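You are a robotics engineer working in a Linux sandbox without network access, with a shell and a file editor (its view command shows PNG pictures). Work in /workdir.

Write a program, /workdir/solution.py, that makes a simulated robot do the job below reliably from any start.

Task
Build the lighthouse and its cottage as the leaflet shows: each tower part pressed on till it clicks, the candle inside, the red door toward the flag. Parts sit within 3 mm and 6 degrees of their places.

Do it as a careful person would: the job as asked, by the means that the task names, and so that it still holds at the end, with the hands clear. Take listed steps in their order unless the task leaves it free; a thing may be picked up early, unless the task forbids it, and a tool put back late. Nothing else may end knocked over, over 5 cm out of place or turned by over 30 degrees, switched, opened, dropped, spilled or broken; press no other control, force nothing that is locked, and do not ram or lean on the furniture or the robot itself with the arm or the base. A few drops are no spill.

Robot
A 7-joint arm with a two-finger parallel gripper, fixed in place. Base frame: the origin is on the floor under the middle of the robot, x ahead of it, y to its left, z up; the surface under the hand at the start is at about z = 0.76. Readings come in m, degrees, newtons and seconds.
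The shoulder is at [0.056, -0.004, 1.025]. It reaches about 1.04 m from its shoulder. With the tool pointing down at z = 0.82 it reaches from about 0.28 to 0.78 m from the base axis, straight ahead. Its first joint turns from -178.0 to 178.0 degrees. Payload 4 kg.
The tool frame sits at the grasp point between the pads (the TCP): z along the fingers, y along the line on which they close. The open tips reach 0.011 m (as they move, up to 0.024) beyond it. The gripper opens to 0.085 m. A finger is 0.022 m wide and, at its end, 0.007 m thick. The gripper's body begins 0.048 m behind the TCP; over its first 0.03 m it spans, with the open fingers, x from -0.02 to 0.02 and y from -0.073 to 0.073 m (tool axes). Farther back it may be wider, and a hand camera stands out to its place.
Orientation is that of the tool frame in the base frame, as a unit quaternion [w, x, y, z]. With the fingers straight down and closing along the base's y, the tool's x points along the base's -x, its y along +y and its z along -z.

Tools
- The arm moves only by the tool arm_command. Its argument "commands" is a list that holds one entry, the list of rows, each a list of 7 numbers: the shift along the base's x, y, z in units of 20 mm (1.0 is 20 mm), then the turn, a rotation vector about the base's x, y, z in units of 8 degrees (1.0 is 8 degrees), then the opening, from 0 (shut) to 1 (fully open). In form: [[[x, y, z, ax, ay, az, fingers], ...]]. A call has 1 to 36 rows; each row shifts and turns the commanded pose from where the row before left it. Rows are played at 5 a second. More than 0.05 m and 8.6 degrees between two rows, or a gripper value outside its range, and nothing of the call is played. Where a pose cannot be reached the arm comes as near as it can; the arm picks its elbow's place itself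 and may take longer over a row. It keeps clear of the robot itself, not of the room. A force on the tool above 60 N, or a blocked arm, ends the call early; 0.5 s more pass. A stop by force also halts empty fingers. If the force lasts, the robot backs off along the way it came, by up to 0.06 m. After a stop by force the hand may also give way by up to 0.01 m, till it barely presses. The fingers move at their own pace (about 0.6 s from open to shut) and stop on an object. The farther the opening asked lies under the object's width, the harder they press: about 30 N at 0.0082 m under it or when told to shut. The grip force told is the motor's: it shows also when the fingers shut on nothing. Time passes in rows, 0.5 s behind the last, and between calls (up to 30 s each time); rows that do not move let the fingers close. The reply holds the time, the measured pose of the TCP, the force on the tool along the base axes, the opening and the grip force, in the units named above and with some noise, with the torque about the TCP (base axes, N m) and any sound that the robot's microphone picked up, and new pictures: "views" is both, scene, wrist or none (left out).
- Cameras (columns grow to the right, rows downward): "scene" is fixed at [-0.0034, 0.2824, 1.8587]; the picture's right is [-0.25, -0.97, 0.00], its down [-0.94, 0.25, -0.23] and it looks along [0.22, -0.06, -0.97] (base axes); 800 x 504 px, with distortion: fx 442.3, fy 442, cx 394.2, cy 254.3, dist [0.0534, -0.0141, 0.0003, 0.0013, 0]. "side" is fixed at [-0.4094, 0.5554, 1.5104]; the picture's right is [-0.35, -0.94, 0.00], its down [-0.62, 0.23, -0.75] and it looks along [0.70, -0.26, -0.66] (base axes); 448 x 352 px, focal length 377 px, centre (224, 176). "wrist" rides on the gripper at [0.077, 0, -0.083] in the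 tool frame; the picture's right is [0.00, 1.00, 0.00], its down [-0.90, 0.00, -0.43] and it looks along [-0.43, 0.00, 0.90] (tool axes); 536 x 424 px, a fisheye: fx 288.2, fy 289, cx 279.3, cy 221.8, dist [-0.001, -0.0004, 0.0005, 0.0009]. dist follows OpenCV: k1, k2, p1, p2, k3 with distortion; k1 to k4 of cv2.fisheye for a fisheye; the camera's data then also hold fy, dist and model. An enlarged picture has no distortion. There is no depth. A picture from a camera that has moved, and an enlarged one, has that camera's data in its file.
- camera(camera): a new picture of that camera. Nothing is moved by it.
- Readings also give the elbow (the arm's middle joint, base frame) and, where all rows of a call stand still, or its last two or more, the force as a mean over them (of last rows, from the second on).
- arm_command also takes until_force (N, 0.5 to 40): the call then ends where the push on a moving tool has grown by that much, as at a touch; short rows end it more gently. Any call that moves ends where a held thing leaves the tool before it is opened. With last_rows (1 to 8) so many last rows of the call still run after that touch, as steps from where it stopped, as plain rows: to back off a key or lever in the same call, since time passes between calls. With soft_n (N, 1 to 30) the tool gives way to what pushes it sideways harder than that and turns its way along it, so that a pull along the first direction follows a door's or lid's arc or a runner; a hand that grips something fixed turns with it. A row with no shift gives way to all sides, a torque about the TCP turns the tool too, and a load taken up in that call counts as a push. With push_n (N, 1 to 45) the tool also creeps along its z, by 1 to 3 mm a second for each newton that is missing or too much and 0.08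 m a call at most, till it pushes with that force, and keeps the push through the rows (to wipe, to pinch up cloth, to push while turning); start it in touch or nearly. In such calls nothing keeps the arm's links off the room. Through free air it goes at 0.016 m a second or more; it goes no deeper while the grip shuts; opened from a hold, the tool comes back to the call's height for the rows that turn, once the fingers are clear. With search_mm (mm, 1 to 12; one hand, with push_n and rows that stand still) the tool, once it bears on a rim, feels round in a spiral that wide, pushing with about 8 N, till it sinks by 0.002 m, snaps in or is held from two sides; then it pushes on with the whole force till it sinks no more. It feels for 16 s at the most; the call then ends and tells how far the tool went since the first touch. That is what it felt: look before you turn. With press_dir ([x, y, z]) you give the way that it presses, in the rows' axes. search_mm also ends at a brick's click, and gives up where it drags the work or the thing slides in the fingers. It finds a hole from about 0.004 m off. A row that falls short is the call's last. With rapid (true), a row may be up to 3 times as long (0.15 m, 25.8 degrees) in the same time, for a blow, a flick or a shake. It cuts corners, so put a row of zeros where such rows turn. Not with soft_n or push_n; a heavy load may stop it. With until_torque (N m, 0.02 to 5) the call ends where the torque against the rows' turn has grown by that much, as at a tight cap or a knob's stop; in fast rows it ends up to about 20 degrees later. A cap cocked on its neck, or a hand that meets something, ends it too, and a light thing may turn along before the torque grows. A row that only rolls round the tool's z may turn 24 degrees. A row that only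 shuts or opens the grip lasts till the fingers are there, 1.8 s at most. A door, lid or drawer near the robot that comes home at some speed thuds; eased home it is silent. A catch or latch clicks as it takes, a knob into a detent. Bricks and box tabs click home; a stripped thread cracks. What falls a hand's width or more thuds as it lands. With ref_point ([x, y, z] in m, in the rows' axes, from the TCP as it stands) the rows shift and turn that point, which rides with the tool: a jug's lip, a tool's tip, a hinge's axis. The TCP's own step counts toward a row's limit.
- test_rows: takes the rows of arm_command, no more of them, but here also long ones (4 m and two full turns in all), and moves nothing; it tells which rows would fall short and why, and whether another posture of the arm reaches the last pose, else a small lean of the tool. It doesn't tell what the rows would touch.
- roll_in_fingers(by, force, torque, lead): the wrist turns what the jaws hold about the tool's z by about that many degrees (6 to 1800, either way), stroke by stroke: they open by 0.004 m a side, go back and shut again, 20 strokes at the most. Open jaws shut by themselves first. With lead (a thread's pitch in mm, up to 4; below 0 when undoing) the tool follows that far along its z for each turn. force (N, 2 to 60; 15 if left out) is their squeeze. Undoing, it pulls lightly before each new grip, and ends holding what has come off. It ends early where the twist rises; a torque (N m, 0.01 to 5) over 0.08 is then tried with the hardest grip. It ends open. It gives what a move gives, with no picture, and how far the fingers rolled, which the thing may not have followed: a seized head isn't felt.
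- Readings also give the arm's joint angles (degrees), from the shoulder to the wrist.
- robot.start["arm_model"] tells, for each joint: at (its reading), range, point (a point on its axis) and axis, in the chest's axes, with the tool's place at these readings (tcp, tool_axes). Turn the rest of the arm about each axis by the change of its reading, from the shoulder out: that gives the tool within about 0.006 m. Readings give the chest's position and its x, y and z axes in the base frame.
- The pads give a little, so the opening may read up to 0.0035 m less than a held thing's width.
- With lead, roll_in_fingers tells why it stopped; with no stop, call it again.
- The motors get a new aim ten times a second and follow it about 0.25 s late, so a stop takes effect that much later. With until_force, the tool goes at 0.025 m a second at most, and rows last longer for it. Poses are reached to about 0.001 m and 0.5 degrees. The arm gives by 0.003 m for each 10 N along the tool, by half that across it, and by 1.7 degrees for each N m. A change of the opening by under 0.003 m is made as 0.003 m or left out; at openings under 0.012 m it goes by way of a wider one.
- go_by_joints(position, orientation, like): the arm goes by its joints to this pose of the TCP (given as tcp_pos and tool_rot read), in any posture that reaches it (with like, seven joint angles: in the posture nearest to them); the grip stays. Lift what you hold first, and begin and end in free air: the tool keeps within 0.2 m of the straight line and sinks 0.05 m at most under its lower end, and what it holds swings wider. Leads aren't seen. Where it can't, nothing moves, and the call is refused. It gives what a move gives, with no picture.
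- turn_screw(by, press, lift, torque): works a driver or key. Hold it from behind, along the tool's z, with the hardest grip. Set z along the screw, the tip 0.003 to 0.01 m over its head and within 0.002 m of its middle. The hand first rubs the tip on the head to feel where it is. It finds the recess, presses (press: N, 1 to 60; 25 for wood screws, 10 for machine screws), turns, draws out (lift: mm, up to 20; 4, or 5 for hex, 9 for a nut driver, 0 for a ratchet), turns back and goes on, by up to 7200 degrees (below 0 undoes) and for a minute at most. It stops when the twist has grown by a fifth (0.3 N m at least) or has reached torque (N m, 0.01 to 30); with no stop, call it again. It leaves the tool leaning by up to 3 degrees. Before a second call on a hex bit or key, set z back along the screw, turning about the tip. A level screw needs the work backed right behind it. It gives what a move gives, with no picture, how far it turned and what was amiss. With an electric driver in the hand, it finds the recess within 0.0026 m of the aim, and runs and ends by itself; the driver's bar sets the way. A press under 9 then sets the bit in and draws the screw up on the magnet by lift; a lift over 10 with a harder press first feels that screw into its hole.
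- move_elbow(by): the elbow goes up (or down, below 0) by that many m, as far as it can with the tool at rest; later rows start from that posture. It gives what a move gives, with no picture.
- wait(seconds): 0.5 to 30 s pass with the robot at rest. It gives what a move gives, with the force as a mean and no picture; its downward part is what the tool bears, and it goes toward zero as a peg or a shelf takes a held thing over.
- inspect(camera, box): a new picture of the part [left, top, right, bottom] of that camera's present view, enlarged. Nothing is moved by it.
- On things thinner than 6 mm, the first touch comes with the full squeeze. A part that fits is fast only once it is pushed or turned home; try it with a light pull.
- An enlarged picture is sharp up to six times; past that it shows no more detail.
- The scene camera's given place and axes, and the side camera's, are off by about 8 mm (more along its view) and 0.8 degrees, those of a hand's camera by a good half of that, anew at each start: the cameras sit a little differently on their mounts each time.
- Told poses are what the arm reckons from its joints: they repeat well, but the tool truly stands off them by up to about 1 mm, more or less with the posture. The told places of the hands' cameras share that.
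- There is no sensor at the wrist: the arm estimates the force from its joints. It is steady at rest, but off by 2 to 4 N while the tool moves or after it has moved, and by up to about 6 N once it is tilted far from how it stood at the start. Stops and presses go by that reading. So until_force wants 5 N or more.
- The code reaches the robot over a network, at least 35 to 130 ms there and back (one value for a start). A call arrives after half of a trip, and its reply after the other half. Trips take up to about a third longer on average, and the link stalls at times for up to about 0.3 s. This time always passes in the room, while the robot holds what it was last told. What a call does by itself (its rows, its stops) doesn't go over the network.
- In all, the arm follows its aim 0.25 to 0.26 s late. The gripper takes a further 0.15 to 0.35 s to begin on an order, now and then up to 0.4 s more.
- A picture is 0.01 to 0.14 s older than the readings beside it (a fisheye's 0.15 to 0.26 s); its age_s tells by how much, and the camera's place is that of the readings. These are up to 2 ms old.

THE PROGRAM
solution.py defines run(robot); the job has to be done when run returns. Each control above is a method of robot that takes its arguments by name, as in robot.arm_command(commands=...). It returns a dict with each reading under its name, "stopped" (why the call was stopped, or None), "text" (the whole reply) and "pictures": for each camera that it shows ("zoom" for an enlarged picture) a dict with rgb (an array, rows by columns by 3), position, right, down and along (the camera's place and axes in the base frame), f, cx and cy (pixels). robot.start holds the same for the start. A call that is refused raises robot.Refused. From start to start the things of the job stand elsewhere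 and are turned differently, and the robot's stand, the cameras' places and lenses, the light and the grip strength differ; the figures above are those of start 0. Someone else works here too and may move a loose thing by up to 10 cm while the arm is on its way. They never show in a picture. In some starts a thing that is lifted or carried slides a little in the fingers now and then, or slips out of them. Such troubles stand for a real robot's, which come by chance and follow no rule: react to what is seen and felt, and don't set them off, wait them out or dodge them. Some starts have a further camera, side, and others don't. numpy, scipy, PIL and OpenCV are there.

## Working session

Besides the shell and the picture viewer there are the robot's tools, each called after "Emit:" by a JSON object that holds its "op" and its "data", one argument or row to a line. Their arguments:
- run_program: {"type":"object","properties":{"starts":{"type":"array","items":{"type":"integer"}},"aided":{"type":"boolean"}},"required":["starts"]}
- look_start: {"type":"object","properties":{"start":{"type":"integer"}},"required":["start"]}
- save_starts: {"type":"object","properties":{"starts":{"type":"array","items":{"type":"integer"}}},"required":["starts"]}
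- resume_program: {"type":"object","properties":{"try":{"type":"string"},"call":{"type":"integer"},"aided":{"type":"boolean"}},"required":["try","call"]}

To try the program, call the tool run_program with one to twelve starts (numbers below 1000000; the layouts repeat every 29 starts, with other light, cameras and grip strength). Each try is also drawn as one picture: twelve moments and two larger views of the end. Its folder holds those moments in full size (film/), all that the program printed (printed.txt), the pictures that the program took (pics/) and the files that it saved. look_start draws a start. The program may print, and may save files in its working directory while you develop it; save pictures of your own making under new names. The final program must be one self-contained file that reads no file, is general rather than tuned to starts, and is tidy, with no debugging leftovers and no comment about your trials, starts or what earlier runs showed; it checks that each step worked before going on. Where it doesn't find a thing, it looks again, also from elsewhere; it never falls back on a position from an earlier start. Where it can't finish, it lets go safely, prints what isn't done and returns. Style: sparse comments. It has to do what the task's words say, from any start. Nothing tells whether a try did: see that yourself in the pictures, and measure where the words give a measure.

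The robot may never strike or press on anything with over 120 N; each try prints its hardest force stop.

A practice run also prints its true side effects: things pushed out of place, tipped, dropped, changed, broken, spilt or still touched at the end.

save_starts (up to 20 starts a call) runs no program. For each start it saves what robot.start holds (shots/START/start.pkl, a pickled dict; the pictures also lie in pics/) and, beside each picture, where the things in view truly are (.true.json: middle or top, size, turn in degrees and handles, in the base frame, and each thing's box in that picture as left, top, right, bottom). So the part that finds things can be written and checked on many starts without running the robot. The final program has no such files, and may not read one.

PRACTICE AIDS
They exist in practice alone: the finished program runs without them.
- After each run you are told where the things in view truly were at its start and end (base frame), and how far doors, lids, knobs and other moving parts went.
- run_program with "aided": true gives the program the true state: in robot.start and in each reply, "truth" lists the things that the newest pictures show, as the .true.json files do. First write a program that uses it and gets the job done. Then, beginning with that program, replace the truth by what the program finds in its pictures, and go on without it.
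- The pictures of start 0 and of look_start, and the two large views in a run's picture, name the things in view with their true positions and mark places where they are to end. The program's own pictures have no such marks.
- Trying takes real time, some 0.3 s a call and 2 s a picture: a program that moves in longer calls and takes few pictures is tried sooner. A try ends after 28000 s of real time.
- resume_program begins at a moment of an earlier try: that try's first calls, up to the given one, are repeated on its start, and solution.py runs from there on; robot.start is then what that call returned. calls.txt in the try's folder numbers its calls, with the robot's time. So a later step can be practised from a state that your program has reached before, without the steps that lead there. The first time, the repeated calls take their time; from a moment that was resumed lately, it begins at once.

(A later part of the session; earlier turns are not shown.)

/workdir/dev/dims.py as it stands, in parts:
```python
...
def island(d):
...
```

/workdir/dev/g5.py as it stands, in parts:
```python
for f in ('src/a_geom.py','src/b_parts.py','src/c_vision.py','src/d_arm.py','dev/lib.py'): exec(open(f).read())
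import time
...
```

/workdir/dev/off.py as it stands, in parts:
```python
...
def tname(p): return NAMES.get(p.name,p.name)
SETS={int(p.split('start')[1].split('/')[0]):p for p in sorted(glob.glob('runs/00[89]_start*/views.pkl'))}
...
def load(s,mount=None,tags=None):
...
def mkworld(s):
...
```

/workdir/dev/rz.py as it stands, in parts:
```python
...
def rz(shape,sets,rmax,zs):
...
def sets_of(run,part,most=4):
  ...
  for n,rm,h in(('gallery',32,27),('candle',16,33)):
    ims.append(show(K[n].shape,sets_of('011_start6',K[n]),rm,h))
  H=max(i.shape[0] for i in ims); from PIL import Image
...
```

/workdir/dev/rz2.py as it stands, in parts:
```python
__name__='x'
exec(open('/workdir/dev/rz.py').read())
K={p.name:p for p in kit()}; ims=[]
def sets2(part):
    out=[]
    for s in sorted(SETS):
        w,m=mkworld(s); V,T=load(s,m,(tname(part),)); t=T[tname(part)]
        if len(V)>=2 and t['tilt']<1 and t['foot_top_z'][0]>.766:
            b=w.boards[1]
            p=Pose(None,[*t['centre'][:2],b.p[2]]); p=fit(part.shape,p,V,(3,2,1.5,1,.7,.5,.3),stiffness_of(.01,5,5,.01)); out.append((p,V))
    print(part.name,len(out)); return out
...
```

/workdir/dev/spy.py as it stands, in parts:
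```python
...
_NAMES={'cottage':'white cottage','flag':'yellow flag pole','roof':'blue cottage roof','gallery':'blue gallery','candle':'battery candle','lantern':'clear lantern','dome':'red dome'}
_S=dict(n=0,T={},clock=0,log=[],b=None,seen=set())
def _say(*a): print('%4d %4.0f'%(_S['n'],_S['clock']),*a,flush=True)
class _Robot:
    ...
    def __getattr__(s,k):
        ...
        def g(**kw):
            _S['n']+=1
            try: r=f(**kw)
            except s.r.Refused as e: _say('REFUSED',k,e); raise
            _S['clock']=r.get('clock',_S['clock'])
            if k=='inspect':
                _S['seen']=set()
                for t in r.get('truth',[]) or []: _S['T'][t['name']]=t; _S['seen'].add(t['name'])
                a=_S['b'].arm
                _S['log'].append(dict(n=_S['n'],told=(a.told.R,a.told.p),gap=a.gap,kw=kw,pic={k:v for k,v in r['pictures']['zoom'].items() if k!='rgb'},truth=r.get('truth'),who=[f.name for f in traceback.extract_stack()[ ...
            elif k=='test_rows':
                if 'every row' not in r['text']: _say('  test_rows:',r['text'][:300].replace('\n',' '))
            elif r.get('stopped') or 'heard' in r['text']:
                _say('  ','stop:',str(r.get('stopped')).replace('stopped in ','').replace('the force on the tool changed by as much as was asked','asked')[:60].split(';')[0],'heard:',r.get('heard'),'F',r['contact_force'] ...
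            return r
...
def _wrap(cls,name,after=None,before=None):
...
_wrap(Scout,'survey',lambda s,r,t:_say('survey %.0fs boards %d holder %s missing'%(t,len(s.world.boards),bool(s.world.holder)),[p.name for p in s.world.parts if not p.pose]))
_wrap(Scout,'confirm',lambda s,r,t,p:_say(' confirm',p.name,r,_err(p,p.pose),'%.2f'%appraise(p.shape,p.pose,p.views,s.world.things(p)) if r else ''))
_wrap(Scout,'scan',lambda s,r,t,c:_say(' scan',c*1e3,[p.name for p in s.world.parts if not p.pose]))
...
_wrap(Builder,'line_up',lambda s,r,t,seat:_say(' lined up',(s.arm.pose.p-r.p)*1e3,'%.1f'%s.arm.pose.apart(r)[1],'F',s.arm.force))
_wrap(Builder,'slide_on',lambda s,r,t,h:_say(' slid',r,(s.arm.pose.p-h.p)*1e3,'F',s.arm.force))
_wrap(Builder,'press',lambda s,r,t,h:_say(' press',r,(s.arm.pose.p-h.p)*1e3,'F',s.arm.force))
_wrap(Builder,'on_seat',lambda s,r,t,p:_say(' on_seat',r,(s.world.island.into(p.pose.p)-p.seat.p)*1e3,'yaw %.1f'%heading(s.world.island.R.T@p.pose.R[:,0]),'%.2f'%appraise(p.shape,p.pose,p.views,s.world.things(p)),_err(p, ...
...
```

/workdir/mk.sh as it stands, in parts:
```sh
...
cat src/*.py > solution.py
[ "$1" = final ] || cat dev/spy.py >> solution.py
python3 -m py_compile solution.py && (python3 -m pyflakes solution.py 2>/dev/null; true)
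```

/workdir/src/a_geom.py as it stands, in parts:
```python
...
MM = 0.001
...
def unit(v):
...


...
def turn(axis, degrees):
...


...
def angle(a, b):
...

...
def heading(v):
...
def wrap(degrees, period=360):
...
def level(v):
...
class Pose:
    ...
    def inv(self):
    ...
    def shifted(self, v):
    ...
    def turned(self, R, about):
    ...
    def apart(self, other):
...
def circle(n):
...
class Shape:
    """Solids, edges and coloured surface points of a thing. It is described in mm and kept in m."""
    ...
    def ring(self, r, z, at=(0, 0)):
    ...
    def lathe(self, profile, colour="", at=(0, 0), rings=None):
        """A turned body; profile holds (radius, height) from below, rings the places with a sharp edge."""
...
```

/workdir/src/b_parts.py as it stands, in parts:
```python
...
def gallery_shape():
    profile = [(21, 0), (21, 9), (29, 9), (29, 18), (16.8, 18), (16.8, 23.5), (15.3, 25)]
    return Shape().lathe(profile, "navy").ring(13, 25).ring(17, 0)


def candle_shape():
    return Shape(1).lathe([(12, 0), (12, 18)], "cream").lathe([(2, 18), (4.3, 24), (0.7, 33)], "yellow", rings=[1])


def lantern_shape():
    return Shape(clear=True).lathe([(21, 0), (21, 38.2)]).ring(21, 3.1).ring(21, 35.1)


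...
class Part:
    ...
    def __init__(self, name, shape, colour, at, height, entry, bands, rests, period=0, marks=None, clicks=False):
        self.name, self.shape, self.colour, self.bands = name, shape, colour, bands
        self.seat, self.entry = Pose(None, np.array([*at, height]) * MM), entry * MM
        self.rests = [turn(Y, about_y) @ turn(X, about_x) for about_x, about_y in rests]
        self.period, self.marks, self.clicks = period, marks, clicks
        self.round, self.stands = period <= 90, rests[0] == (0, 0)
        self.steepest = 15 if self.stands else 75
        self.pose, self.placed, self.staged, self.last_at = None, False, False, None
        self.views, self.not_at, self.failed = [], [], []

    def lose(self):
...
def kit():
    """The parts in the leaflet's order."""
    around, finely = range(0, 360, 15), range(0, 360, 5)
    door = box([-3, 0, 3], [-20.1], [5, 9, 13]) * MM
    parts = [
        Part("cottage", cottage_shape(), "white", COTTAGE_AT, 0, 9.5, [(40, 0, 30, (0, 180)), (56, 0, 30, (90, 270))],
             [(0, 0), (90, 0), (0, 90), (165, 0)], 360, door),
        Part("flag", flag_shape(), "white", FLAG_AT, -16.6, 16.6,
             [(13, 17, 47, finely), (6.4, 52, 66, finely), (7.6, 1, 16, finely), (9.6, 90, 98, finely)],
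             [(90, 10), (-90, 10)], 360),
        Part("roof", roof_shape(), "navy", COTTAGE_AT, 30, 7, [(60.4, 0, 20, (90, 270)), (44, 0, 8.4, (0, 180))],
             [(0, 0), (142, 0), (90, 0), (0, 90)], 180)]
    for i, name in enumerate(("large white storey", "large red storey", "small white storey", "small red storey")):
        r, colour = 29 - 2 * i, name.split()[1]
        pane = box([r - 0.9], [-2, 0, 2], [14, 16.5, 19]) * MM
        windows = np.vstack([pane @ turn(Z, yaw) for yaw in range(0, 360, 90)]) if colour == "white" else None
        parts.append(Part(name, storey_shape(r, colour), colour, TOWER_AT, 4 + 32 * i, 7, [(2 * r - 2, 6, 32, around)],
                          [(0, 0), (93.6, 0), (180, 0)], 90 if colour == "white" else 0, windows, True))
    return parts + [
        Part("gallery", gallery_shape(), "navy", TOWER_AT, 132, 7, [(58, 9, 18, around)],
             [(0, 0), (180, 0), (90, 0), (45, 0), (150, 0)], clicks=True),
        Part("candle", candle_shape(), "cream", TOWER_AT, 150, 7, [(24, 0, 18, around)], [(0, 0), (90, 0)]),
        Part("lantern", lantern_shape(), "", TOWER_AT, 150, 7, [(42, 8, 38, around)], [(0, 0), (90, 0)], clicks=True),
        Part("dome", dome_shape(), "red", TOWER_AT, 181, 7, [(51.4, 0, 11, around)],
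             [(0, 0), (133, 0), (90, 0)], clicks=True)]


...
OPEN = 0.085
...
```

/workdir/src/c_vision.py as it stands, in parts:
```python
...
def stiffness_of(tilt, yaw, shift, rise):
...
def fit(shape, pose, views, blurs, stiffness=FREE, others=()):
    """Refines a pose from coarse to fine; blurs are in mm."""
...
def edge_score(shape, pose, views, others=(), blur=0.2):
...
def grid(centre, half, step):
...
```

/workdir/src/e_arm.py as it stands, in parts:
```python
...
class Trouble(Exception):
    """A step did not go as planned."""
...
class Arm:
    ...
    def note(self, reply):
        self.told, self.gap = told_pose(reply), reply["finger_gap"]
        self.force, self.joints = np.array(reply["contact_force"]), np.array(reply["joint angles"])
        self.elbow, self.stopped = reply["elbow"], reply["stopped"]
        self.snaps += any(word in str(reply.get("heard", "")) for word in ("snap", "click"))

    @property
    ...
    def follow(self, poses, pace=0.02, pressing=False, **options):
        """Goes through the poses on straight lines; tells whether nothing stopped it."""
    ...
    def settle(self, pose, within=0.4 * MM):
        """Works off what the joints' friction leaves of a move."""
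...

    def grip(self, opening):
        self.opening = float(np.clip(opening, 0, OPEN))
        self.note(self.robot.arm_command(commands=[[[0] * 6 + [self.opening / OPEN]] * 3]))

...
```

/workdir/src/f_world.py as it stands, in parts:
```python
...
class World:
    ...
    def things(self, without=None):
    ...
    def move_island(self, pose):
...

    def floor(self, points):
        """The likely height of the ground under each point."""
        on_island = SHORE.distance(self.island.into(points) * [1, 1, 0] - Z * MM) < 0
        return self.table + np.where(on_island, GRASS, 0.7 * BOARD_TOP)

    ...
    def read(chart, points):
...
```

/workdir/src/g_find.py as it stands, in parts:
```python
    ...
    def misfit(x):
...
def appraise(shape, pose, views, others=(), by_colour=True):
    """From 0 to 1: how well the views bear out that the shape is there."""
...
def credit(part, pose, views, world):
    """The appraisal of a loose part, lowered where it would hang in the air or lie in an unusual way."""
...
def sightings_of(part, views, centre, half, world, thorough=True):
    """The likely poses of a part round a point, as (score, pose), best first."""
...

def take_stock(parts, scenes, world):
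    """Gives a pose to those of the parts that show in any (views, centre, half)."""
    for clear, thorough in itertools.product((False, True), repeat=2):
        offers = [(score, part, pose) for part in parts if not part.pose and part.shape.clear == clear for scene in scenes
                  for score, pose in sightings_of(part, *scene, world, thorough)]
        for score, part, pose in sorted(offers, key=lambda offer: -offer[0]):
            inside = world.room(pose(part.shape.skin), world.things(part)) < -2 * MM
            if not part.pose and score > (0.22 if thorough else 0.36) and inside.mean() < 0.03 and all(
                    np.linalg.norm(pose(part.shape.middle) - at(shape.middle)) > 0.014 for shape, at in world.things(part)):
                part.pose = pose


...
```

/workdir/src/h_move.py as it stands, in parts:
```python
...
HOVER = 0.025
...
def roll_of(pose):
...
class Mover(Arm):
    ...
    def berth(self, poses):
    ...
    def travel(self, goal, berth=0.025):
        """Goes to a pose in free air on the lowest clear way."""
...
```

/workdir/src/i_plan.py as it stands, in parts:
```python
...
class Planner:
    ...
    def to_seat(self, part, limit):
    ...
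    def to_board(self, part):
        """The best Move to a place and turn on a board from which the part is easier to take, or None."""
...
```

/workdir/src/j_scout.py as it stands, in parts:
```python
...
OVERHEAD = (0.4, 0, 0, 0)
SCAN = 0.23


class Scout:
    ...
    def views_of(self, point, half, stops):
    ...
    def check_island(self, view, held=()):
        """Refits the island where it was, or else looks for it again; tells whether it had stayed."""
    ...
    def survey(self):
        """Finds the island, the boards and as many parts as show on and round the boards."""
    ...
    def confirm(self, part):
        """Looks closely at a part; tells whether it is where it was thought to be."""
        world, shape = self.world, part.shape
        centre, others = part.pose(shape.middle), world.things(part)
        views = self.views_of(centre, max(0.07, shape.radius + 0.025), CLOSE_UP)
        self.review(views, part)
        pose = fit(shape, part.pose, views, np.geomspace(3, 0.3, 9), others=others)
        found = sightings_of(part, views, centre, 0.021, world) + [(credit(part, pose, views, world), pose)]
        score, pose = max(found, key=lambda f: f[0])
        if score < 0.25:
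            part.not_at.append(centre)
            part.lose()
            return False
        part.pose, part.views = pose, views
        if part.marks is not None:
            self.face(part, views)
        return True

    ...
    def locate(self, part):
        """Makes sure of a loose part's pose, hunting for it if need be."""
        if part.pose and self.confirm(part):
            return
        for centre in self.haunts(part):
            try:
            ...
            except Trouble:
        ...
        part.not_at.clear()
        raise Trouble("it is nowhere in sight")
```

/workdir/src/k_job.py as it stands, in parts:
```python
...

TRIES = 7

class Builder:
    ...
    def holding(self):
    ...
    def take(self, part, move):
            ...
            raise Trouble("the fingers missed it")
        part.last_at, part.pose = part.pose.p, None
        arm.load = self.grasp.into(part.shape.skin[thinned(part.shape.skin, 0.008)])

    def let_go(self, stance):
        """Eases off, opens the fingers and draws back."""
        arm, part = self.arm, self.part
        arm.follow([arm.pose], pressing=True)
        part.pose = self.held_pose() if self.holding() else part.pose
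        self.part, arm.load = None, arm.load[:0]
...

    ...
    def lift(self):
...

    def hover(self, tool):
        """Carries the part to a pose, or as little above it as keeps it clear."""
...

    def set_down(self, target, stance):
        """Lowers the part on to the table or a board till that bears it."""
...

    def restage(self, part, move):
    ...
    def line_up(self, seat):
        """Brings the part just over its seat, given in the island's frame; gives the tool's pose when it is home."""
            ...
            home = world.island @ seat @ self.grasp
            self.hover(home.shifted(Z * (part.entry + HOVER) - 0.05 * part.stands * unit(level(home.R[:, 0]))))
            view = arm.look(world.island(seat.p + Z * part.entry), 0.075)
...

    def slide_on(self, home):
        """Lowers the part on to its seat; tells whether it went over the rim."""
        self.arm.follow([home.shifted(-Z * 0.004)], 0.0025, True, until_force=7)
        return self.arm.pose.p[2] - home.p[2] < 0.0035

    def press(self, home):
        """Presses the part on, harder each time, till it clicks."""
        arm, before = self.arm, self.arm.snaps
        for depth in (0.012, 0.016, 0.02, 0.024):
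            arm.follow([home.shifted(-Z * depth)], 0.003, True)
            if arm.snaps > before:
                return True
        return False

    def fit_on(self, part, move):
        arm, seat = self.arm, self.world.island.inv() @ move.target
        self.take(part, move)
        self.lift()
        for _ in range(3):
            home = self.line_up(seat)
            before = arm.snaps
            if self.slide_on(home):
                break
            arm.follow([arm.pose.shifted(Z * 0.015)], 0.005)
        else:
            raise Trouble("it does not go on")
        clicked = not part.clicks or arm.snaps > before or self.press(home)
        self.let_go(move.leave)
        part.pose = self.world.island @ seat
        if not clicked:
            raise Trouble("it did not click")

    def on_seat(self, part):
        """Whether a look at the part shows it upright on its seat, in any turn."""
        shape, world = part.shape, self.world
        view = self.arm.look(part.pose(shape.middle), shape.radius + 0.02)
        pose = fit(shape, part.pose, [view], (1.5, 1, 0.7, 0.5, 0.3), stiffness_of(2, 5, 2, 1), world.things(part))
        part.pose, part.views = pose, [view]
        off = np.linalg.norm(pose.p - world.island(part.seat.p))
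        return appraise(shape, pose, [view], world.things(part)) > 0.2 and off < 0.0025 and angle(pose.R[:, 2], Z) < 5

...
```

View /workdir/pics/a.png

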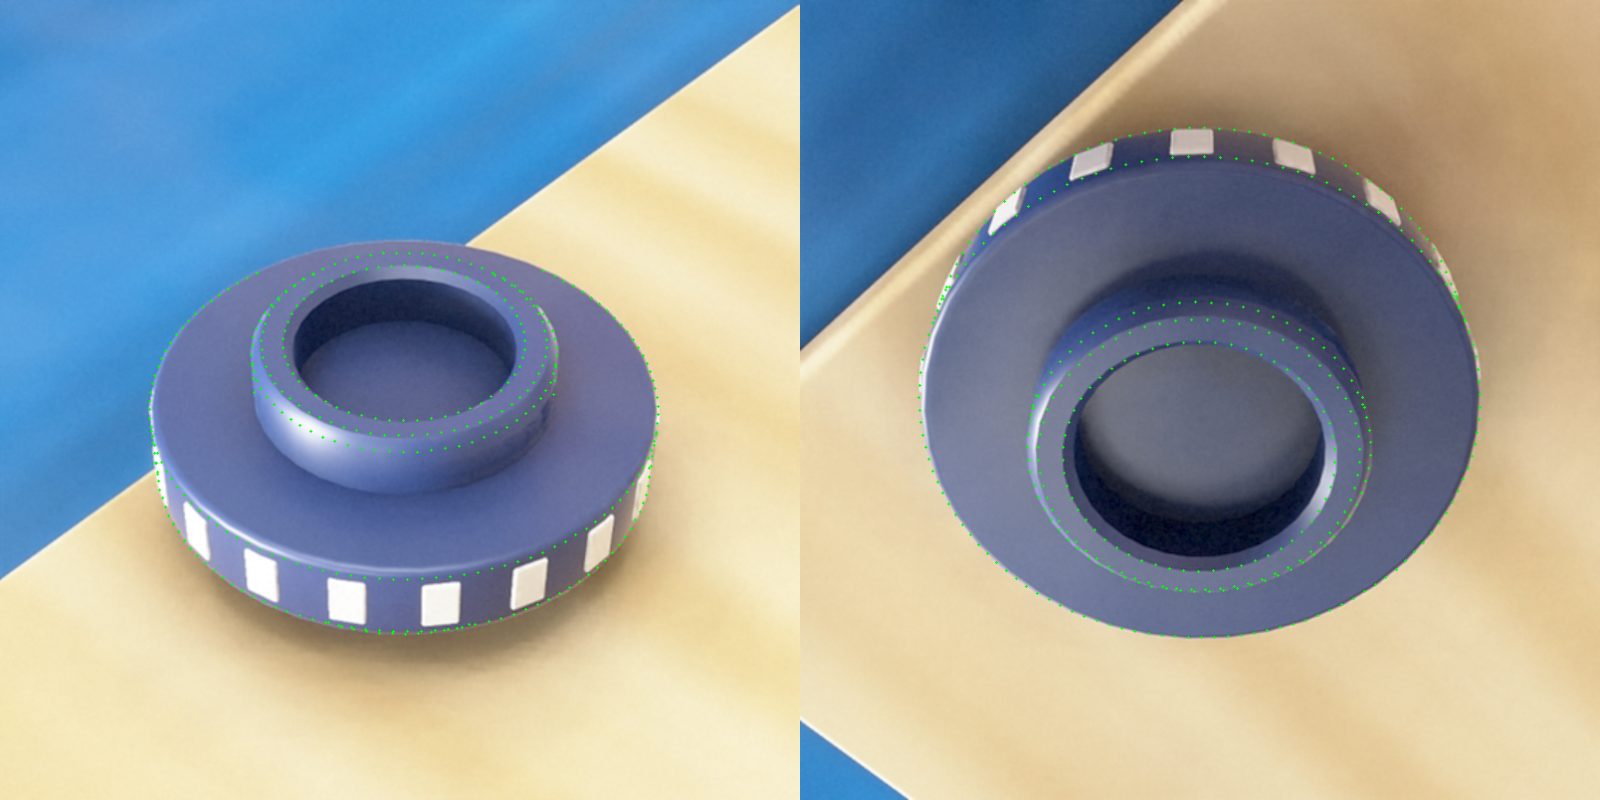

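```bash
cd /workdir && cat > dev/g7.py <<'EOF'
__name__='x'
exec(open('/workdir/dev/rz.py').read())
from PIL import Image
K={p.name:p for p in kit()}
def sets2(part):
    out=[]
    for s in sorted(SETS):
        w,m=mkworld(s); V,T=load(s,m,(tname(part),)); t=T[tname(part)]
        if len(V)>=2 and t['tilt']<1 and t['foot_top_z'][0]>.766:
            b=w.boards[1]
            p=Pose(None,[*t['centre'][:2],b.p[2]]); p=fit(part.shape,p,V,(3,2,1.5,1,.7,.5,.3),stiffness_of(.01,5,5,.01)); out.append((p,V))
    return out
def G(a):
    s=Shape().lathe([(21,0),(a[0],a[1]),(a[2],a[3]),(17,a[3]),(a[4],a[5])],'navy',rings=[0,1,2,4])
    return s.ring(a[6],a[7]).ring(a[8],max(a[9],a[5]))
def C(a):
    return Shape(1).lathe([(a[0],a[1]),(a[2],a[3])],'cream').lathe([(a[4],a[3]),(a[5],a[6]),(a[7],a[8])],'yellow',rings=[1])
def D(a):
    s=Shape().lathe([(a[0],a[1]),(a[2],a[3]),(a[4],a[5])],'red',rings=[0,1])
    return s.lathe([(3,a[5]),(a[6],a[7]),(a[6],a[8]),(1,a[9])],rings=[1,2])
def L(a):
    return Shape(clear=True).lathe([(a[0],a[1]),(a[2],a[3])]).ring(a[0],a[4]).ring(a[2],a[5]).ring(a[6],a[3])
M=dict(gallery=(G,[28.8,9,28.8,17.5,17,23.8,15.8,25,12.4,24]),candle=(C,[12,0,12,19,2,4.4,24.5,.7,33]),dome=(D,[25.7,0,25.7,11,3.3,28,4.8,31.3,34.8,38.3]),lantern=(L,[20.9,0,20.9,38.4,3,35,17.7]))
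for n in sys.argv[1:]:
    f,a=M[n]; a=np.array(a,float); S=sets2(K[n])+(sets_of('011_start6',K[n],2) if n in('gallery','candle') else [])
    def sc(a):
        s=f(a); return np.mean([edge_score(s,p,V,blur=.2) for p,V in S])
    for it in range(3):
        s=f(a); S=[(fit(s,p,V,(.5,.3,.2),stiffness_of(.01,5,5,.01)),V) for p,V in S]; best=sc(a)
        for i in range(len(a)):
            for d in ([.6,-.6,.2,-.2] if it==0 else [.2,-.2,.1,-.1]):
                for _ in range(5):
                    b=a.copy(); b[i]+=d; t=sc(b)
                    if t>best+3e-4: a,best=b,t
                    else: break
        print(n,len(S),a,'%.3f'%best,flush=True)
    print('z',np.array([fit(f(a),p,V,(.7,.5,.3,.2)).p[2]-p.p[2] for p,V in S])*1e3)
EOF
export OMP_NUM_THREADS=1; (python3 dev/g7.py gallery candle > /tmp/o1 2>&1 &  python3 dev/g7.py dome lantern > /tmp/o2 2>&1; wait); cat /tmp/o1 /tmp/o2
```

```text
gallery 2 [29.   9.4 29.  17.5 17.4 24.2 16.2 25.6 12.6 24. ] 0.626
gallery 2 [29.1  9.4 29.  17.5 17.3 24.2 16.3 25.6 12.7 24. ] 0.638
gallery 2 [29.1  9.4 29.1 17.4 17.3 24.1 16.3 25.6 12.7 24. ] 0.638
z [ 0.12 -0.08]
candle 6 [12.2  1.  12.2 19.4  2.   4.6 25.1  1.1 33. ] 0.685
candle 6 [12.2  1.1 12.2 19.6  2.   4.5 25.1  1.3 33. ] 0.710
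candle 6 [12.2  1.1 12.2 19.6  2.   4.5 25.1  1.3 33. ] 0.714
z [-0.31  0.68  0.39 -0.05 -0.28 -0.05]
numpy/_core/fromnumeric.py:3860: RuntimeWarning: Mean of empty slice.
  return _methods._mean(a, axis=axis, dtype=dtype,
numpy/_core/_methods.py:144: RuntimeWarning: invalid value encountered in scalar divide
  ret = ret.dtype.type(ret / rcount)
dome 0 [25.7  0.  25.7 11.   3.3 28.   4.8 31.3 34.8 38.3] nan
dome 0 [25.7  0.  25.7 11.   3.3 28.   4.8 31.3 34.8 38.3] nan
dome 0 [25.7  0.  25.7 11.   3.3 28.   4.8 31.3 34.8 38.3] nan
z []
lantern 5 [20.7 -0.2 20.9 38.8  3.2 35.  17.7] 0.600
lantern 5 [20.6 -0.1 20.8 38.9  3.2 35.  17.7] 0.613
lantern 5 [20.7 -0.1 20.8 38.9  3.2 35.  17.6] 0.615
z [-0.5  -0.39  0.52 -0.35  0.35]
```

```bash
cd /workdir && grep -v '^$' runs/011_start0/printed.txt | cut -c1-170 | sed -n 1,48p; grep -v '^$' runs/011_start6/printed.txt | cut -c1-170 | sed -n 14,34p
```

```text
  20   28 gauge True [ 0.3 -1.5  0.5] 0.2 mount [ 0.3 -0.  -0.1] [ 1.8 -0.5  4.8]
  33   47 survey 31s boards 2 holder True missing []
  33   47 == cottage
  40   84  confirm cottage True d[0.1 2.6 0.7] tilt 0.7/0 yaw 138/138.0 0.49
  40   84  to_seat w40 pitch 0 tip [0. 0. 8.] | tilt 1 roll -51 op 58 c0.00 | tilt 0 roll 98 op 58 c0.00 | 0.78 0.1s
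  46   93  reach d[0.  2.7 0.9] tilt 0.2/0 yaw 138/138.0 tool err [-0.3 -0.  -0. ] F [ 0.  -0.1  2. ] q [ 13.  64.   7.  45.  -7.  71. -49.]
  47   95  took gap 39.9
  51  102  island True [0.2 0.5 0.2] 0.1 0.76
  52  102  grasp change [-0.7 -0.   0.1] [-0.2  0.8  0.3] 0.59 d[-0.   1.2  0. ] tilt 1.0/0 yaw -50/-50.0
  55  106  grasp change [ 0.  -0.2  0. ] [0.  0.  0.1] 0.64 d[-0.   0.8  0.4] tilt 0.3/1 yaw -50/-50.0
  59  110  lined up [ 0.3 -0.4 13.6] 0.3 F [-0.9  0.5  0.4]
  60  112    arm_command stopped: stopped in row 9: the force on the tool changed by as much as was asked; the commanded pos heard: None F [0.8, 0.0, 1.3] gap 0.0399
  60  112  slid True [-0.1 -0.7  0.5] F [0.8 0.  1.3]
  64  116  on_seat True [0.3 2.2 0. ] yaw 1.6 0.63 d[0.2 1.3 0.8] tilt 0.7/0 yaw -48/-48.0
  64  116 == flag
  70  125  confirm flag True d[0.5 2.1 0.8] tilt 89.8/90 yaw -46/-46.0 0.50
  70  125  to_seat w6 pitch 60 tip [ 0. -0. 53.] | tilt 30 roll 32 op 17 c0.75 | tilt 60 roll 83 op 24 c0.00 | 4.91 1.0s
  78  138  reach d[0.5 1.9 0.9] tilt 89.9/90 yaw -46/-46.0 tool err [-0.2 -0.1 -0.5] F [-2.   1.4 -0.3] q [-21.  48. -34. 107.  16.   9.  29.]
  79  139  took gap 5.9
  84  150  island True [ 0.8  0.5 -0.1] -0.2 0.61
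  85  150  grasp change [ 1.3 -0.1  0.9] [-1.3  1.1 -0.7] 0.57 d[0.  0.6 0.1] tilt 1.1/1 yaw 26/30.0
  88  153  grasp change [ 0.7 -0.2 -0.5] [-2.2  0.3 -1.2] 0.54 d[-0.   1.2  0.4] tilt 0.3/1 yaw 28/30.0
  91  156  lined up [-0.2 -0.2 20.6] 0.3 F [ 1.   2.  -1.8]
  92  159    arm_command stopped: stopped in row 11: the force on the tool changed by as much as was asked; the commanded po heard: None F [0.6, 1.8, 0.3] gap 0.0059
  92  159  slid True [ 0.6  0.1 -0. ] F [0.6 1.8 0.3]
  96  163  on_seat True [ 1.1 -0.3 -0.3] yaw 75.3 0.46 d[-0.2  0.5  0.5] tilt 0.3/0 yaw 26/28.0
 104  176  reach d[-0.8  1.6  0.4] tilt 0.3/0 yaw 25/28.0 tool err [-0.2  0.3 -0.2] F [-1.3  1.7  2. ] q [ 65.  32.  38. 110. -27.  46.  42.]
 105  178  took gap 8.8
 110  185  on_seat False [-0.3 -0.1 -0.3] yaw -4.2 0.17 d[-4.7 -1.1  0.6] tilt 0.7/0 yaw -53/-32.0
 110  185 TROUBLE in attempt : it does not sit right
 110  185 == flag
 117  195  LOST flag
 117  195  confirm flag False NO POSE 
 123  204  scan [383.  262.3 769. ] ['flag']
 129  220  LOST flag
 129  220  confirm flag False NO POSE 
 135  238  LOST flag
 135  238  confirm flag False NO POSE 
 141  256  LOST flag
 141  256  confirm flag False NO POSE 
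 147  263  scan [409.1 308.  769. ] ['flag']
 153  282  LOST flag
 153  282  confirm flag False NO POSE 
 159  305  LOST flag
 159  305  confirm flag False NO POSE 
 165  326  LOST flag
 165  326  confirm flag False NO POSE 
 171  334  scan [636.   92.8 769. ] ['flag']
  66  120  on_seat True [-0.3 -0.4 -0. ] yaw -0.4 0.64 d[-0.3  0.9  0.5] tilt 0.1/0 yaw -45/-45.0
  66  120 == flag
  72  127  confirm flag True d[-0.   1.6  0.3] tilt 89.9/90 yaw 38/38.0 0.61
  72  127  to_seat w13 pitch 60 tip [ 0. -0. 27.] | tilt 30 roll -71 op 31 c0.46 | tilt 60 roll 44 op 31 c0.21 | 4.93 0.8s
  82  141  reach d[0.1 1.8 0.4] tilt 90.2/90 yaw 38/38.0 tool err [-0.8 -0.2  0.5] F [-0.8 -0.1  1.5] q [  8.  75.  -3.  28. -25.  90. -57.]
  83  142  took gap 12.8
  87  151  island True [ 0.3 -1.1 -0.4] -0.5 0.72
  88  151  grasp change [ 0.5  0.4 -1.7] [-0.4  0.4  0.6] 0.56 d[ 0.4 -0.  -0.5] tilt 0.7/1 yaw 165/163.0
  91  154  grasp change [ 0.3 -0.1 -0.5] [-0.   0.1  0.3] 0.56 d[-0.7 -0.2  0.2] tilt 0.4/1 yaw 165/163.0
  95  158  lined up [-0.5 -0.1 20.2] 0.5 F [-1.1 -0.9 -1.1]
  96  161    arm_command stopped: stopped in row 11: the force on the tool changed by as much as was asked; the commanded po heard: None F [-0.7, -0.7, 0.2] gap 0.0125
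  96  161  slid True [-0.4 -0.4  0.5] F [-0.7 -0.7  0.2]
 100  165  on_seat True [-0.2  0.   0.3] yaw -150.0 0.55 d[-0.1  0.3  0.8] tilt 0.5/0 yaw 165/163.0
 107  183  reach d[-0.   1.5 -0.6] tilt 0.1/0 yaw 165/163.0 tool err [-0.3 -0.4 -0.5] F [ 0.1 -0.2  1.3] q [ 35.  39. -20.  92.  16.  52. -90.]
 108  185  took gap 9.0
 114  197  on_seat True [-0.2  0.6 -0.4] yaw 0.9 0.51 d[0.7 1.1 0.1] tilt 0.0/0 yaw -44/-46.0
 114  197 == roof
 121  209  confirm roof True d[-0.5  1.2 -0.1] tilt 0.5/0 yaw 118/118.0 0.56
 121  209  to_seat w60 pitch 0 tip [0. 0. 2.] | tilt 0 roll 19 op 78 c0.00 | tilt 0 roll 5 op 78 c0.00 | 0.52 0.1s
 127  218  reach d[-0.6  1.2 -0. ] tilt 0.1/0 yaw 118/118.0 tool err [-0.1  0.2 -0.3] F [0.5 0.4 1.3] q [ 5. 57. -9. 62.  8. 61. 14.]
 128  221  took gap 60.2
```

```bash
cd /workdir && python3 - <<'EOF'
import re
def sub(f,a,b,n=1):
    s=open(f).read(); assert a in s,(f,a); open(f,'w').write(s.replace(a,b,n))
sub('src/b_parts.py','''    profile = [(21, 0), (21, 9), (29, 9), (29, 18), (16.8, 18), (16.8, 23.5), (15.3, 25)]
    return Shape().lathe(profile, "navy").ring(13, 25).ring(17, 0)
''','''    shape = Shape().lathe([(21, 0), (29, 9.2), (29, 17.4), (17.1, 17.4), (17.1, 24)], "navy", rings=[0, 1, 2, 4])
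    return shape.ring(16, 25.2).ring(12.5, 24).ring(17, 0)
''')
sub('src/b_parts.py','''    return Shape(1).lathe([(12, 0), (12, 18)], "cream").lathe([(2, 18), (4.3, 24), (0.7, 33)], "yellow", rings=[1])
''','''    shape = Shape(1).lathe([(12.1, 0), (12.1, 19.4)], "cream", rings=[1]).ring(12.15, 0.7)
    return shape.lathe([(2, 19.4), (4.5, 25), (1.1, 33)], "yellow", rings=[1])
''')
sub('src/b_parts.py','lathe([(21, 0), (21, 38.2)]).ring(21, 3.1).ring(21, 35.1)','lathe([(20.9, 0), (20.9, 38.4)]).ring(20.9, 3.1).ring(20.9, 35).ring(17.7, 38.4)')
sub('src/b_parts.py','[(24, 0, 18, around)]','[(24, 0, 19, around)]')
sub('src/b_parts.py','''        self.pose, self.placed, self.staged, self.last_at = None, False, False, None
''','''        self.pose, self.last_at = None, None
        self.placed = self.staged = self.clicked = self.handled = False
''')
sub('src/e_arm.py','''        self.snaps += any(word in str(reply.get("heard", "")) for word in ("snap", "click"))
''','''        heard = str(reply.get("heard"))
        self.snaps += heard.count("snap") + heard.count("click") - heard.count("pop")
''')
sub('src/e_arm.py','''    def grip(self, opening):''','''    def push(self, force, search=False):
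        """Pushes straight down for a moment, giving way sideways or feeling round for the hole."""
        rows = [[0] * 6 + [self.opening / OPEN]] * 10
        way = {"search_mm": 4} if search else {"soft_n": 1}
        self.note(self.robot.arm_command(commands=[rows], push_n=force, press_dir=[0, 0, -1], **way))
        self.aim = self.told

    def grip(self, opening):''')
sub('src/f_world.py','''    def floor(self, points):''','''    def misfit(self, part):
        """How far a part is from its seat: sideways, in height, in tilt and in turn."""
        pose = (self.island @ part.seat).inv() @ part.pose
        yaw = wrap(heading(pose.R[:, 0]), part.period) if part.period else 0
        return np.linalg.norm(pose.p[:2]), abs(pose.p[2]), angle(pose.R[:, 2], Z), abs(yaw)

    def at_seat(self, part):
        return np.linalg.norm(part.pose.p - self.island(part.seat.p)) < 0.02 and angle(part.pose.R[:, 2], Z) < 30

    def floor(self, points):''')
sub('src/g_find.py','''def take_stock(parts''','''def sightings_at_seat(part, views, world):
    """The likely poses of a part that is on its seat, or caught askew on it, as (score, pose)."""
    shape, others, seat = part.shape, world.things(part), world.island @ part.seat
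    turns = [seat.R @ turn(Z, yaw) for yaw in range(0, 1 if part.round else part.period, 6)]
    leaning = [turn(axis, 15) @ seat.R for axis in circle(8)]
    starts = [part.pose] + [pose for turns in (turns, leaning)
                            for _, pose in search(shape, turns, grid(seat.p, 0.01, 3 * MM), views, 3 * MM, 1)[:3]]
    poses = [fit(shape, pose, views, np.geomspace(2, 0.3, 7), others=others) for pose in starts]
    return [(appraise(shape, pose, views, others), pose) for pose in poses]


def take_stock(parts''')
sub('src/j_scout.py','''        pose = fit(shape, part.pose, views, np.geomspace(3, 0.3, 9), others=others)
        found = sightings_of(part, views, centre, 0.021, world) + [(credit(part, pose, views, world), pose)]
        score''','''        if world.at_seat(part):
            found = sightings_at_seat(part, views, world)
        else:
            pose = fit(shape, part.pose, views, np.geomspace(3, 0.3, 9), others=others)
            found = sightings_of(part, views, centre, 0.021, world) + [(credit(part, pose, views, world), pose)]
        score''')
sub('src/j_scout.py','''        if part.pose and self.confirm(part):
            return
        for centre''','''        world, was_at_seat = self.world, part.pose and self.world.at_seat(part)
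        if part.pose and self.confirm(part):
            return
        if part.handled:
            stayed = self.check_island(*self.views_of(world.island.p, 0.14, [OVERHEAD]))
            if not (stayed and was_at_seat):
                last_at, part.pose = part.last_at, world.island @ part.seat
                if self.confirm(part):
                    return
                part.last_at = last_at
        for centre''')
s=open('src/k_job.py').read()
i=s.index('    def hover(self, tool):'); j=s.index('    def set_down(')
s=s[:i]+'''    def hover(self, tool, aside):
        """Carries the part to a pose beside another, or as little above it as keeps the way between them clear."""
        for _ in range(12):
            if self.arm.berth([tool.shifted(aside * share) for share in (0, 0.5, 1)]) > 0.012:
                break
            tool = tool.shifted(Z * 0.008)
        self.arm.travel(tool.shifted(aside))

'''+s[j:]
s=s.replace("self.hover(home.shifted(Z * (part.entry + HOVER) - 0.05 * part.stands * unit(level(home.R[:, 0]))))","self.hover(home.shifted(Z * (part.entry + HOVER)), -0.05 * part.stands * unit(level(home.R[:, 0])))")
s=s.replace("        part.last_at, part.pose = part.pose.p, None\n","        part.handled = True\n        part.lose()\n")
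i=s.index('    def slide_on(self, home):')
s=s[:i]+'''    def slide_on(self, home):
        """Lowers the part on to its seat; tells whether it went over the rim."""
        arm = self.arm
        arm.follow([home.shifted(-Z * 0.004)], 0.0025, True, until_force=7)
        for search in (False, True):
            if arm.pose.p[2] - home.p[2] > self.part.entry + 0.004 or not self.holding():
                break
            arm.push(11, search)
            if arm.pose.p[2] - home.p[2] < 0.003:
                return True
        return False

    def press(self, snaps_before):
        """Presses the part on, harder each time, till it and all under it have clicked."""
        arm, part = self.arm, self.part
        wanted = max(snaps_before, sum(other.clicked for other in self.world.parts)) + 1
        for force in (22, 28, 34, 40):
            arm.push(force)
            if arm.snaps >= wanted:
                break
        arm.push(2)
        part.clicked = arm.snaps > snaps_before

    def fit_on(self, part, move):
        arm, seat = self.arm, self.world.island.inv() @ move.target
        self.take(part, move)
        self.lift()
        for _ in range(3):
            home = self.line_up(seat)
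            snaps = arm.snaps
            if self.slide_on(home):
                break
            arm.follow([arm.pose.shifted(Z * 0.02)], 0.005)
        else:
            raise Trouble("it does not go on")
        if part.clicks:
            self.press(snaps)
        else:
            arm.push(2)
        self.let_go(move.leave)
        part.pose, part.failed = self.world.island @ seat, []

    def bring(self, part):
        """Puts a part on its seat or, if the hand cannot do that in one go, lays it ready on a board."""
        planner, staged = self.planner, part.staged
        part.staged = False
        if move := not staged and planner.to_seat(part, 4 if part.stands else 5.5):
            self.fit_on(part, move)
        elif move := not staged and planner.to_board(part):
            self.restage(part, move)
            part.staged, part.failed = True, []
        elif move := planner.to_seat(part, 10):
            self.fit_on(part, move)
        else:
            raise Trouble("the fingers cannot get round it")

    def take_in_place(self, part, target):
        move = self.planner.move(part, [(target, 0)], 0, 14)
        if not move:
            raise Trouble("the fingers cannot get round it")
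        self.take(part, move)
        return move

    def press_again(self, part):
        move = self.take_in_place(part, part.pose)
        self.press(self.arm.snaps)
        self.let_go(move.leave)

    def turn_flag(self, part):
        """Turns the standing flag till the pennant points as in the leaflet."""
        arm, foot = self.arm, part.pose.p
        target = Pose(self.world.island.R, foot)
        part.pose = Pose(turn(Z, heading(part.pose.R[:, 0])), foot)
        move = self.take_in_place(part, target)
        tool = arm.pose
        degrees = roll_of(target @ self.grasp) - roll_of(tool)
        arm.follow([tool.turned(turn(Z, degrees * share), tool.p) for share in np.linspace(0.1, 1, 10)])
        arm.settle(tool.turned(turn(Z, degrees), tool.p), 1 * MM)
        self.let_go(move.leave)

    def attempt(self, part):
        """Looks at a part and does the next thing that it needs; tells whether it needed nothing."""
        self.scout.locate(part)
        aside, above, tilt, yaw = self.world.misfit(part)
        seated = aside < 0.005 and above < 0.003 and tilt < 5
        if part.clicked and self.world.at_seat(part):
            return True
        part.clicked = False
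        if not seated or (part.stands and not part.round and yaw > 6):
            self.bring(part)
        elif part.clicks:
            self.press_again(part)
        elif not part.stands and yaw > 3:
            self.turn_flag(part)
        else:
            return True
        return False

    def recover(self):
        """Frees the hand: a part that is still held goes back to where it was taken."""
        part, arm = self.part, self.arm
        if not part:
            return
        arm.grip(0)
        if arm.gap > 0.002:
            try:
                arm.follow([arm.pose.shifted(Z * 0.02)], 0.008)
                return self.set_down(self.move.take.tool @ self.move.grasp.inv(), self.move.take)
            except Trouble:
                arm.grip(0)
        if arm.gap > 0.002:
            arm.follow([arm.pose.shifted(-Z * 0.35)], 0.005, True, until_force=6)
        part.last_at = arm.pose.p
        self.let_go(self.move.take)

    def build(self, part):
        """Works at a part till it is seen to be in place."""
        part.placed, troubles = False, []
        for _ in range(TRIES):
            try:
                if self.attempt(part):
                    part.placed, part.views = True, []
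                    self.world.move_island(self.world.island)
                    return
            except Trouble as trouble:
                self.recover()
                troubles.append(str(trouble))
                if troubles.count(NOWHERE) > 1:
                    break
        raise Trouble(f"the {part.name}: {troubles[-1] if troubles else 'it does not sit right'}")


def run(robot):
    builder = Builder(robot)
    parts = builder.world.parts
    try:
        builder.scout.survey()
        for part in parts + [part for part in parts if part.name in ("flag", "roof")]:
            builder.build(part)
    except Trouble as trouble:
        print(f"Stopped, {trouble}. Not in place: {', '.join(part.name for part in parts if not part.placed)}.")
'''
s=s.replace('TRIES = 7','TRIES = 12')
s=s.replace('''        arm.follow([arm.pose], pressing=True)
        part.pose''','''        arm.follow([arm.pose], pressing=True)
        part.pose''')
open('src/k_job.py','w').write(s)
sub('src/j_scout.py','raise Trouble("it is nowhere in sight")','raise Trouble(NOWHERE)')
sub('src/j_scout.py','SCAN = 0.23\n','SCAN = 0.23\nNOWHERE = "it is nowhere in sight"\n')
s=open('dev/spy.py').read()
s=re.sub(r"_wrap\(Builder,'on_seat'.*\n","",s)
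s=s.replace("_wrap(Builder,'press',lambda s,r,t,h:_say(' press',r,(s.arm.pose.p-h.p)*1e3,'F',s.arm.force))","_wrap(Builder,'press',lambda s,r,t,h:_say(' press',s.part.clicked,s.arm.snaps,(s.arm.pose.p-_S['home'].p)*1e3,'%.1f'%s.arm.pose.apart(_S['home'])[1]))\n_wrap(Arm,'push',lambda s,r,t,f,search=False:f>2 and _say('   push',f,search,(s.pose.p-_S['home'].p)*1e3,'F',s.force))")
s=s.replace("_wrap(Builder,'slide_on',lambda s,r,t,h:_say(' slid',r,(s.arm.pose.p-h.p)*1e3,'F',s.arm.force))","_wrap(Builder,'slide_on',lambda s,r,t,h:_say(' slid',r,(s.arm.pose.p-h.p)*1e3,'F',s.arm.force),lambda s,h:_S.update(home=h))")
s=s.replace("if r else ''))","+(' seat %s'%(np.array(s.world.misfit(p))*[1e3,1e3,1,1]) if s.world.at_seat(p) else '') if r else ''))")
s=s.replace("_S=dict(n=0,","_S=dict(home=Pose(),n=0,")
s=s.replace("            elif r.get('stopped') or 'heard' in r['text']:","            elif (r.get('stopped') and 'as was asked' not in r['stopped']) or r.get('heard'):")
open('dev/spy.py','w').write(s)
EOF
./mk.sh; cat > dev/log.sh <<'EOF'
#!/bin/sh
# short log of a run
grep -v '^$' /workdir/runs/$1/printed.txt | cut -c1-${2:-160}
EOF
chmod +x dev/log.sh
```

```text
(no output)
```

Emit:
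{"op": "run_program", "data": {
  "starts": [6,0],
  "aided": true
}}

```text
start 6: the program ran to its end; ended at 968 s after 620 calls; force stops 0; side effects: none; picture: runs/014_start6/film.png
truly, at the start (base frame, m): rocky island middle [0.415, 0.415, 0.78], turned -44.0 degrees; battery candle middle [0.476, 0.174, 0.785], turned 132.0 degrees; white cottage middle [0.624, 0.203, 0.787], turned -83.0 degrees; blue cottage roof middle [0.679, 0.101, 0.782], turned 118.0 degrees; yellow flag pole middle [0.698, 0.242, 0.773], turned 38.0 degrees; large white storey middle [0.296, 0.565, 0.788], turned 107.0 degrees; large red storey middle [0.068, 0.553, 0.787], turned -73.0 degrees; small white storey middle [0.207, 0.669, 0.788], turned -5.0 degrees; small red storey middle [0.001, 0.63, 0.786], turned -9.0 degrees; blue gallery middle [0.075, 0.676, 0.781], turned -38.0 degrees; clear lantern middle [0.534, 0.264, 0.785], turned 33.0 degrees; red dome middle [0.52, 0.123, 0.788], turned -162.0 degrees; cottage board middle [0.633, 0.158, 0.775], turned -47.0 degrees
truly, at the end (base frame, m): rocky island middle [0.415, 0.415, 0.78], turned -44.0 degrees; battery candle middle [0.389, 0.456, 0.957], turned 162.0 degrees; white cottage middle [0.454, 0.385, 0.808], turned -45.0 degrees; blue cottage roof middle [0.454, 0.385, 0.833], turned 135.0 degrees; yellow flag pole middle [0.404, 0.357, 0.822], turned -41.0 degrees; large white storey middle [0.389, 0.457, 0.814], turned 132.0 degrees; large red storey middle [0.389, 0.457, 0.846], turned -70.0 degrees; small white storey middle [0.389, 0.457, 0.878], turned -42.0 degrees; small red storey middle [0.389, 0.457, 0.91], turned 11.0 degrees; blue gallery middle [0.389, 0.457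, 0.935], turned -81.0 degrees; clear lantern middle [0.389, 0.457, 0.96], turned 123.0 degrees; red dome middle [0.389, 0.457, 0.99], turned -120.0 degrees; lighthouse leaflet middle [0.594, 0.565, 0.893], turned -45.0 degrees; cottage board middle [0.633, 0.158, 0.775], turned -47.0 degrees; tower board middle [0.177, 0.626, 0.764], turned -47.0 degrees

start 0: the program ran to its end; ended at 1037 s after 671 calls; force stops 0; side effects: none; picture: runs/014_start0/film.png
truly, at the start (base frame, m): rocky island middle [0.407, 0.308, 0.78], turned -50.0 degrees; battery candle middle [0.672, 0.184, 0.785], turned 149.0 degrees; white cottage middle [0.725, 0.123, 0.787], turned 138.0 degrees; blue cottage roof middle [0.629, -0.065, 0.782], turned 73.0 degrees; yellow flag pole middle [0.625, 0.124, 0.773], turned -46.0 degrees; large white storey middle [0.283, 0.545, 0.788], turned -46.0 degrees; large red storey middle [0.043, 0.581, 0.788], turned 36.0 degrees; small white storey middle [0.118, 0.691, 0.786], turned 85.0 degrees; small red storey middle [0.144, 0.446, 0.788], turned 69.0 degrees; blue gallery middle [0.188, 0.557, 0.781], turned -46.0 degrees; clear lantern middle [0.584, 0.168, 0.788], turned -144.0 degrees; red dome middle [0.571, 0.047, 0.788], turned 141.0 degrees; cottage board middle [0.635, 0.092, 0.775], turned -45.0 degrees
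truly, at the end (base frame, m): rocky island middle [0.407, 0.308, 0.78], turned -50.0 degrees; battery candle middle [0.384, 0.352, 0.957], turned 174.0 degrees; white cottage middle [0.443, 0.274, 0.808], turned -50.0 degrees; blue cottage roof middle [0.443, 0.274, 0.833], turned 130.0 degrees; yellow flag pole middle [0.39, 0.25, 0.822], turned -48.0 degrees; large white storey middle [0.385, 0.352, 0.813], turned -46.0 degrees; large red storey middle [0.385, 0.352, 0.846], turned -15.0 degrees; small white storey middle [0.385, 0.352, 0.878], turned 37.0 degrees; small red storey middle [0.385, 0.352, 0.91], turned 33.0 degrees; blue gallery middle [0.385, 0.352, 0.935], turned -81.0 degrees; clear lantern middle [0.384, 0.352, 0.959], turned -120.0 degrees; red dome middle [0.384, 0.352, 0.99], turned -179.0 degrees; cottage board middle [0.635, 0.092, 0.775], turned -45.0 degrees; lighthouse leaflet middle [0.594, 0.495, 0.893], turned -45.0 degrees; tower board middle [0.188, 0.557, 0.764], turned -46.0 degrees
```

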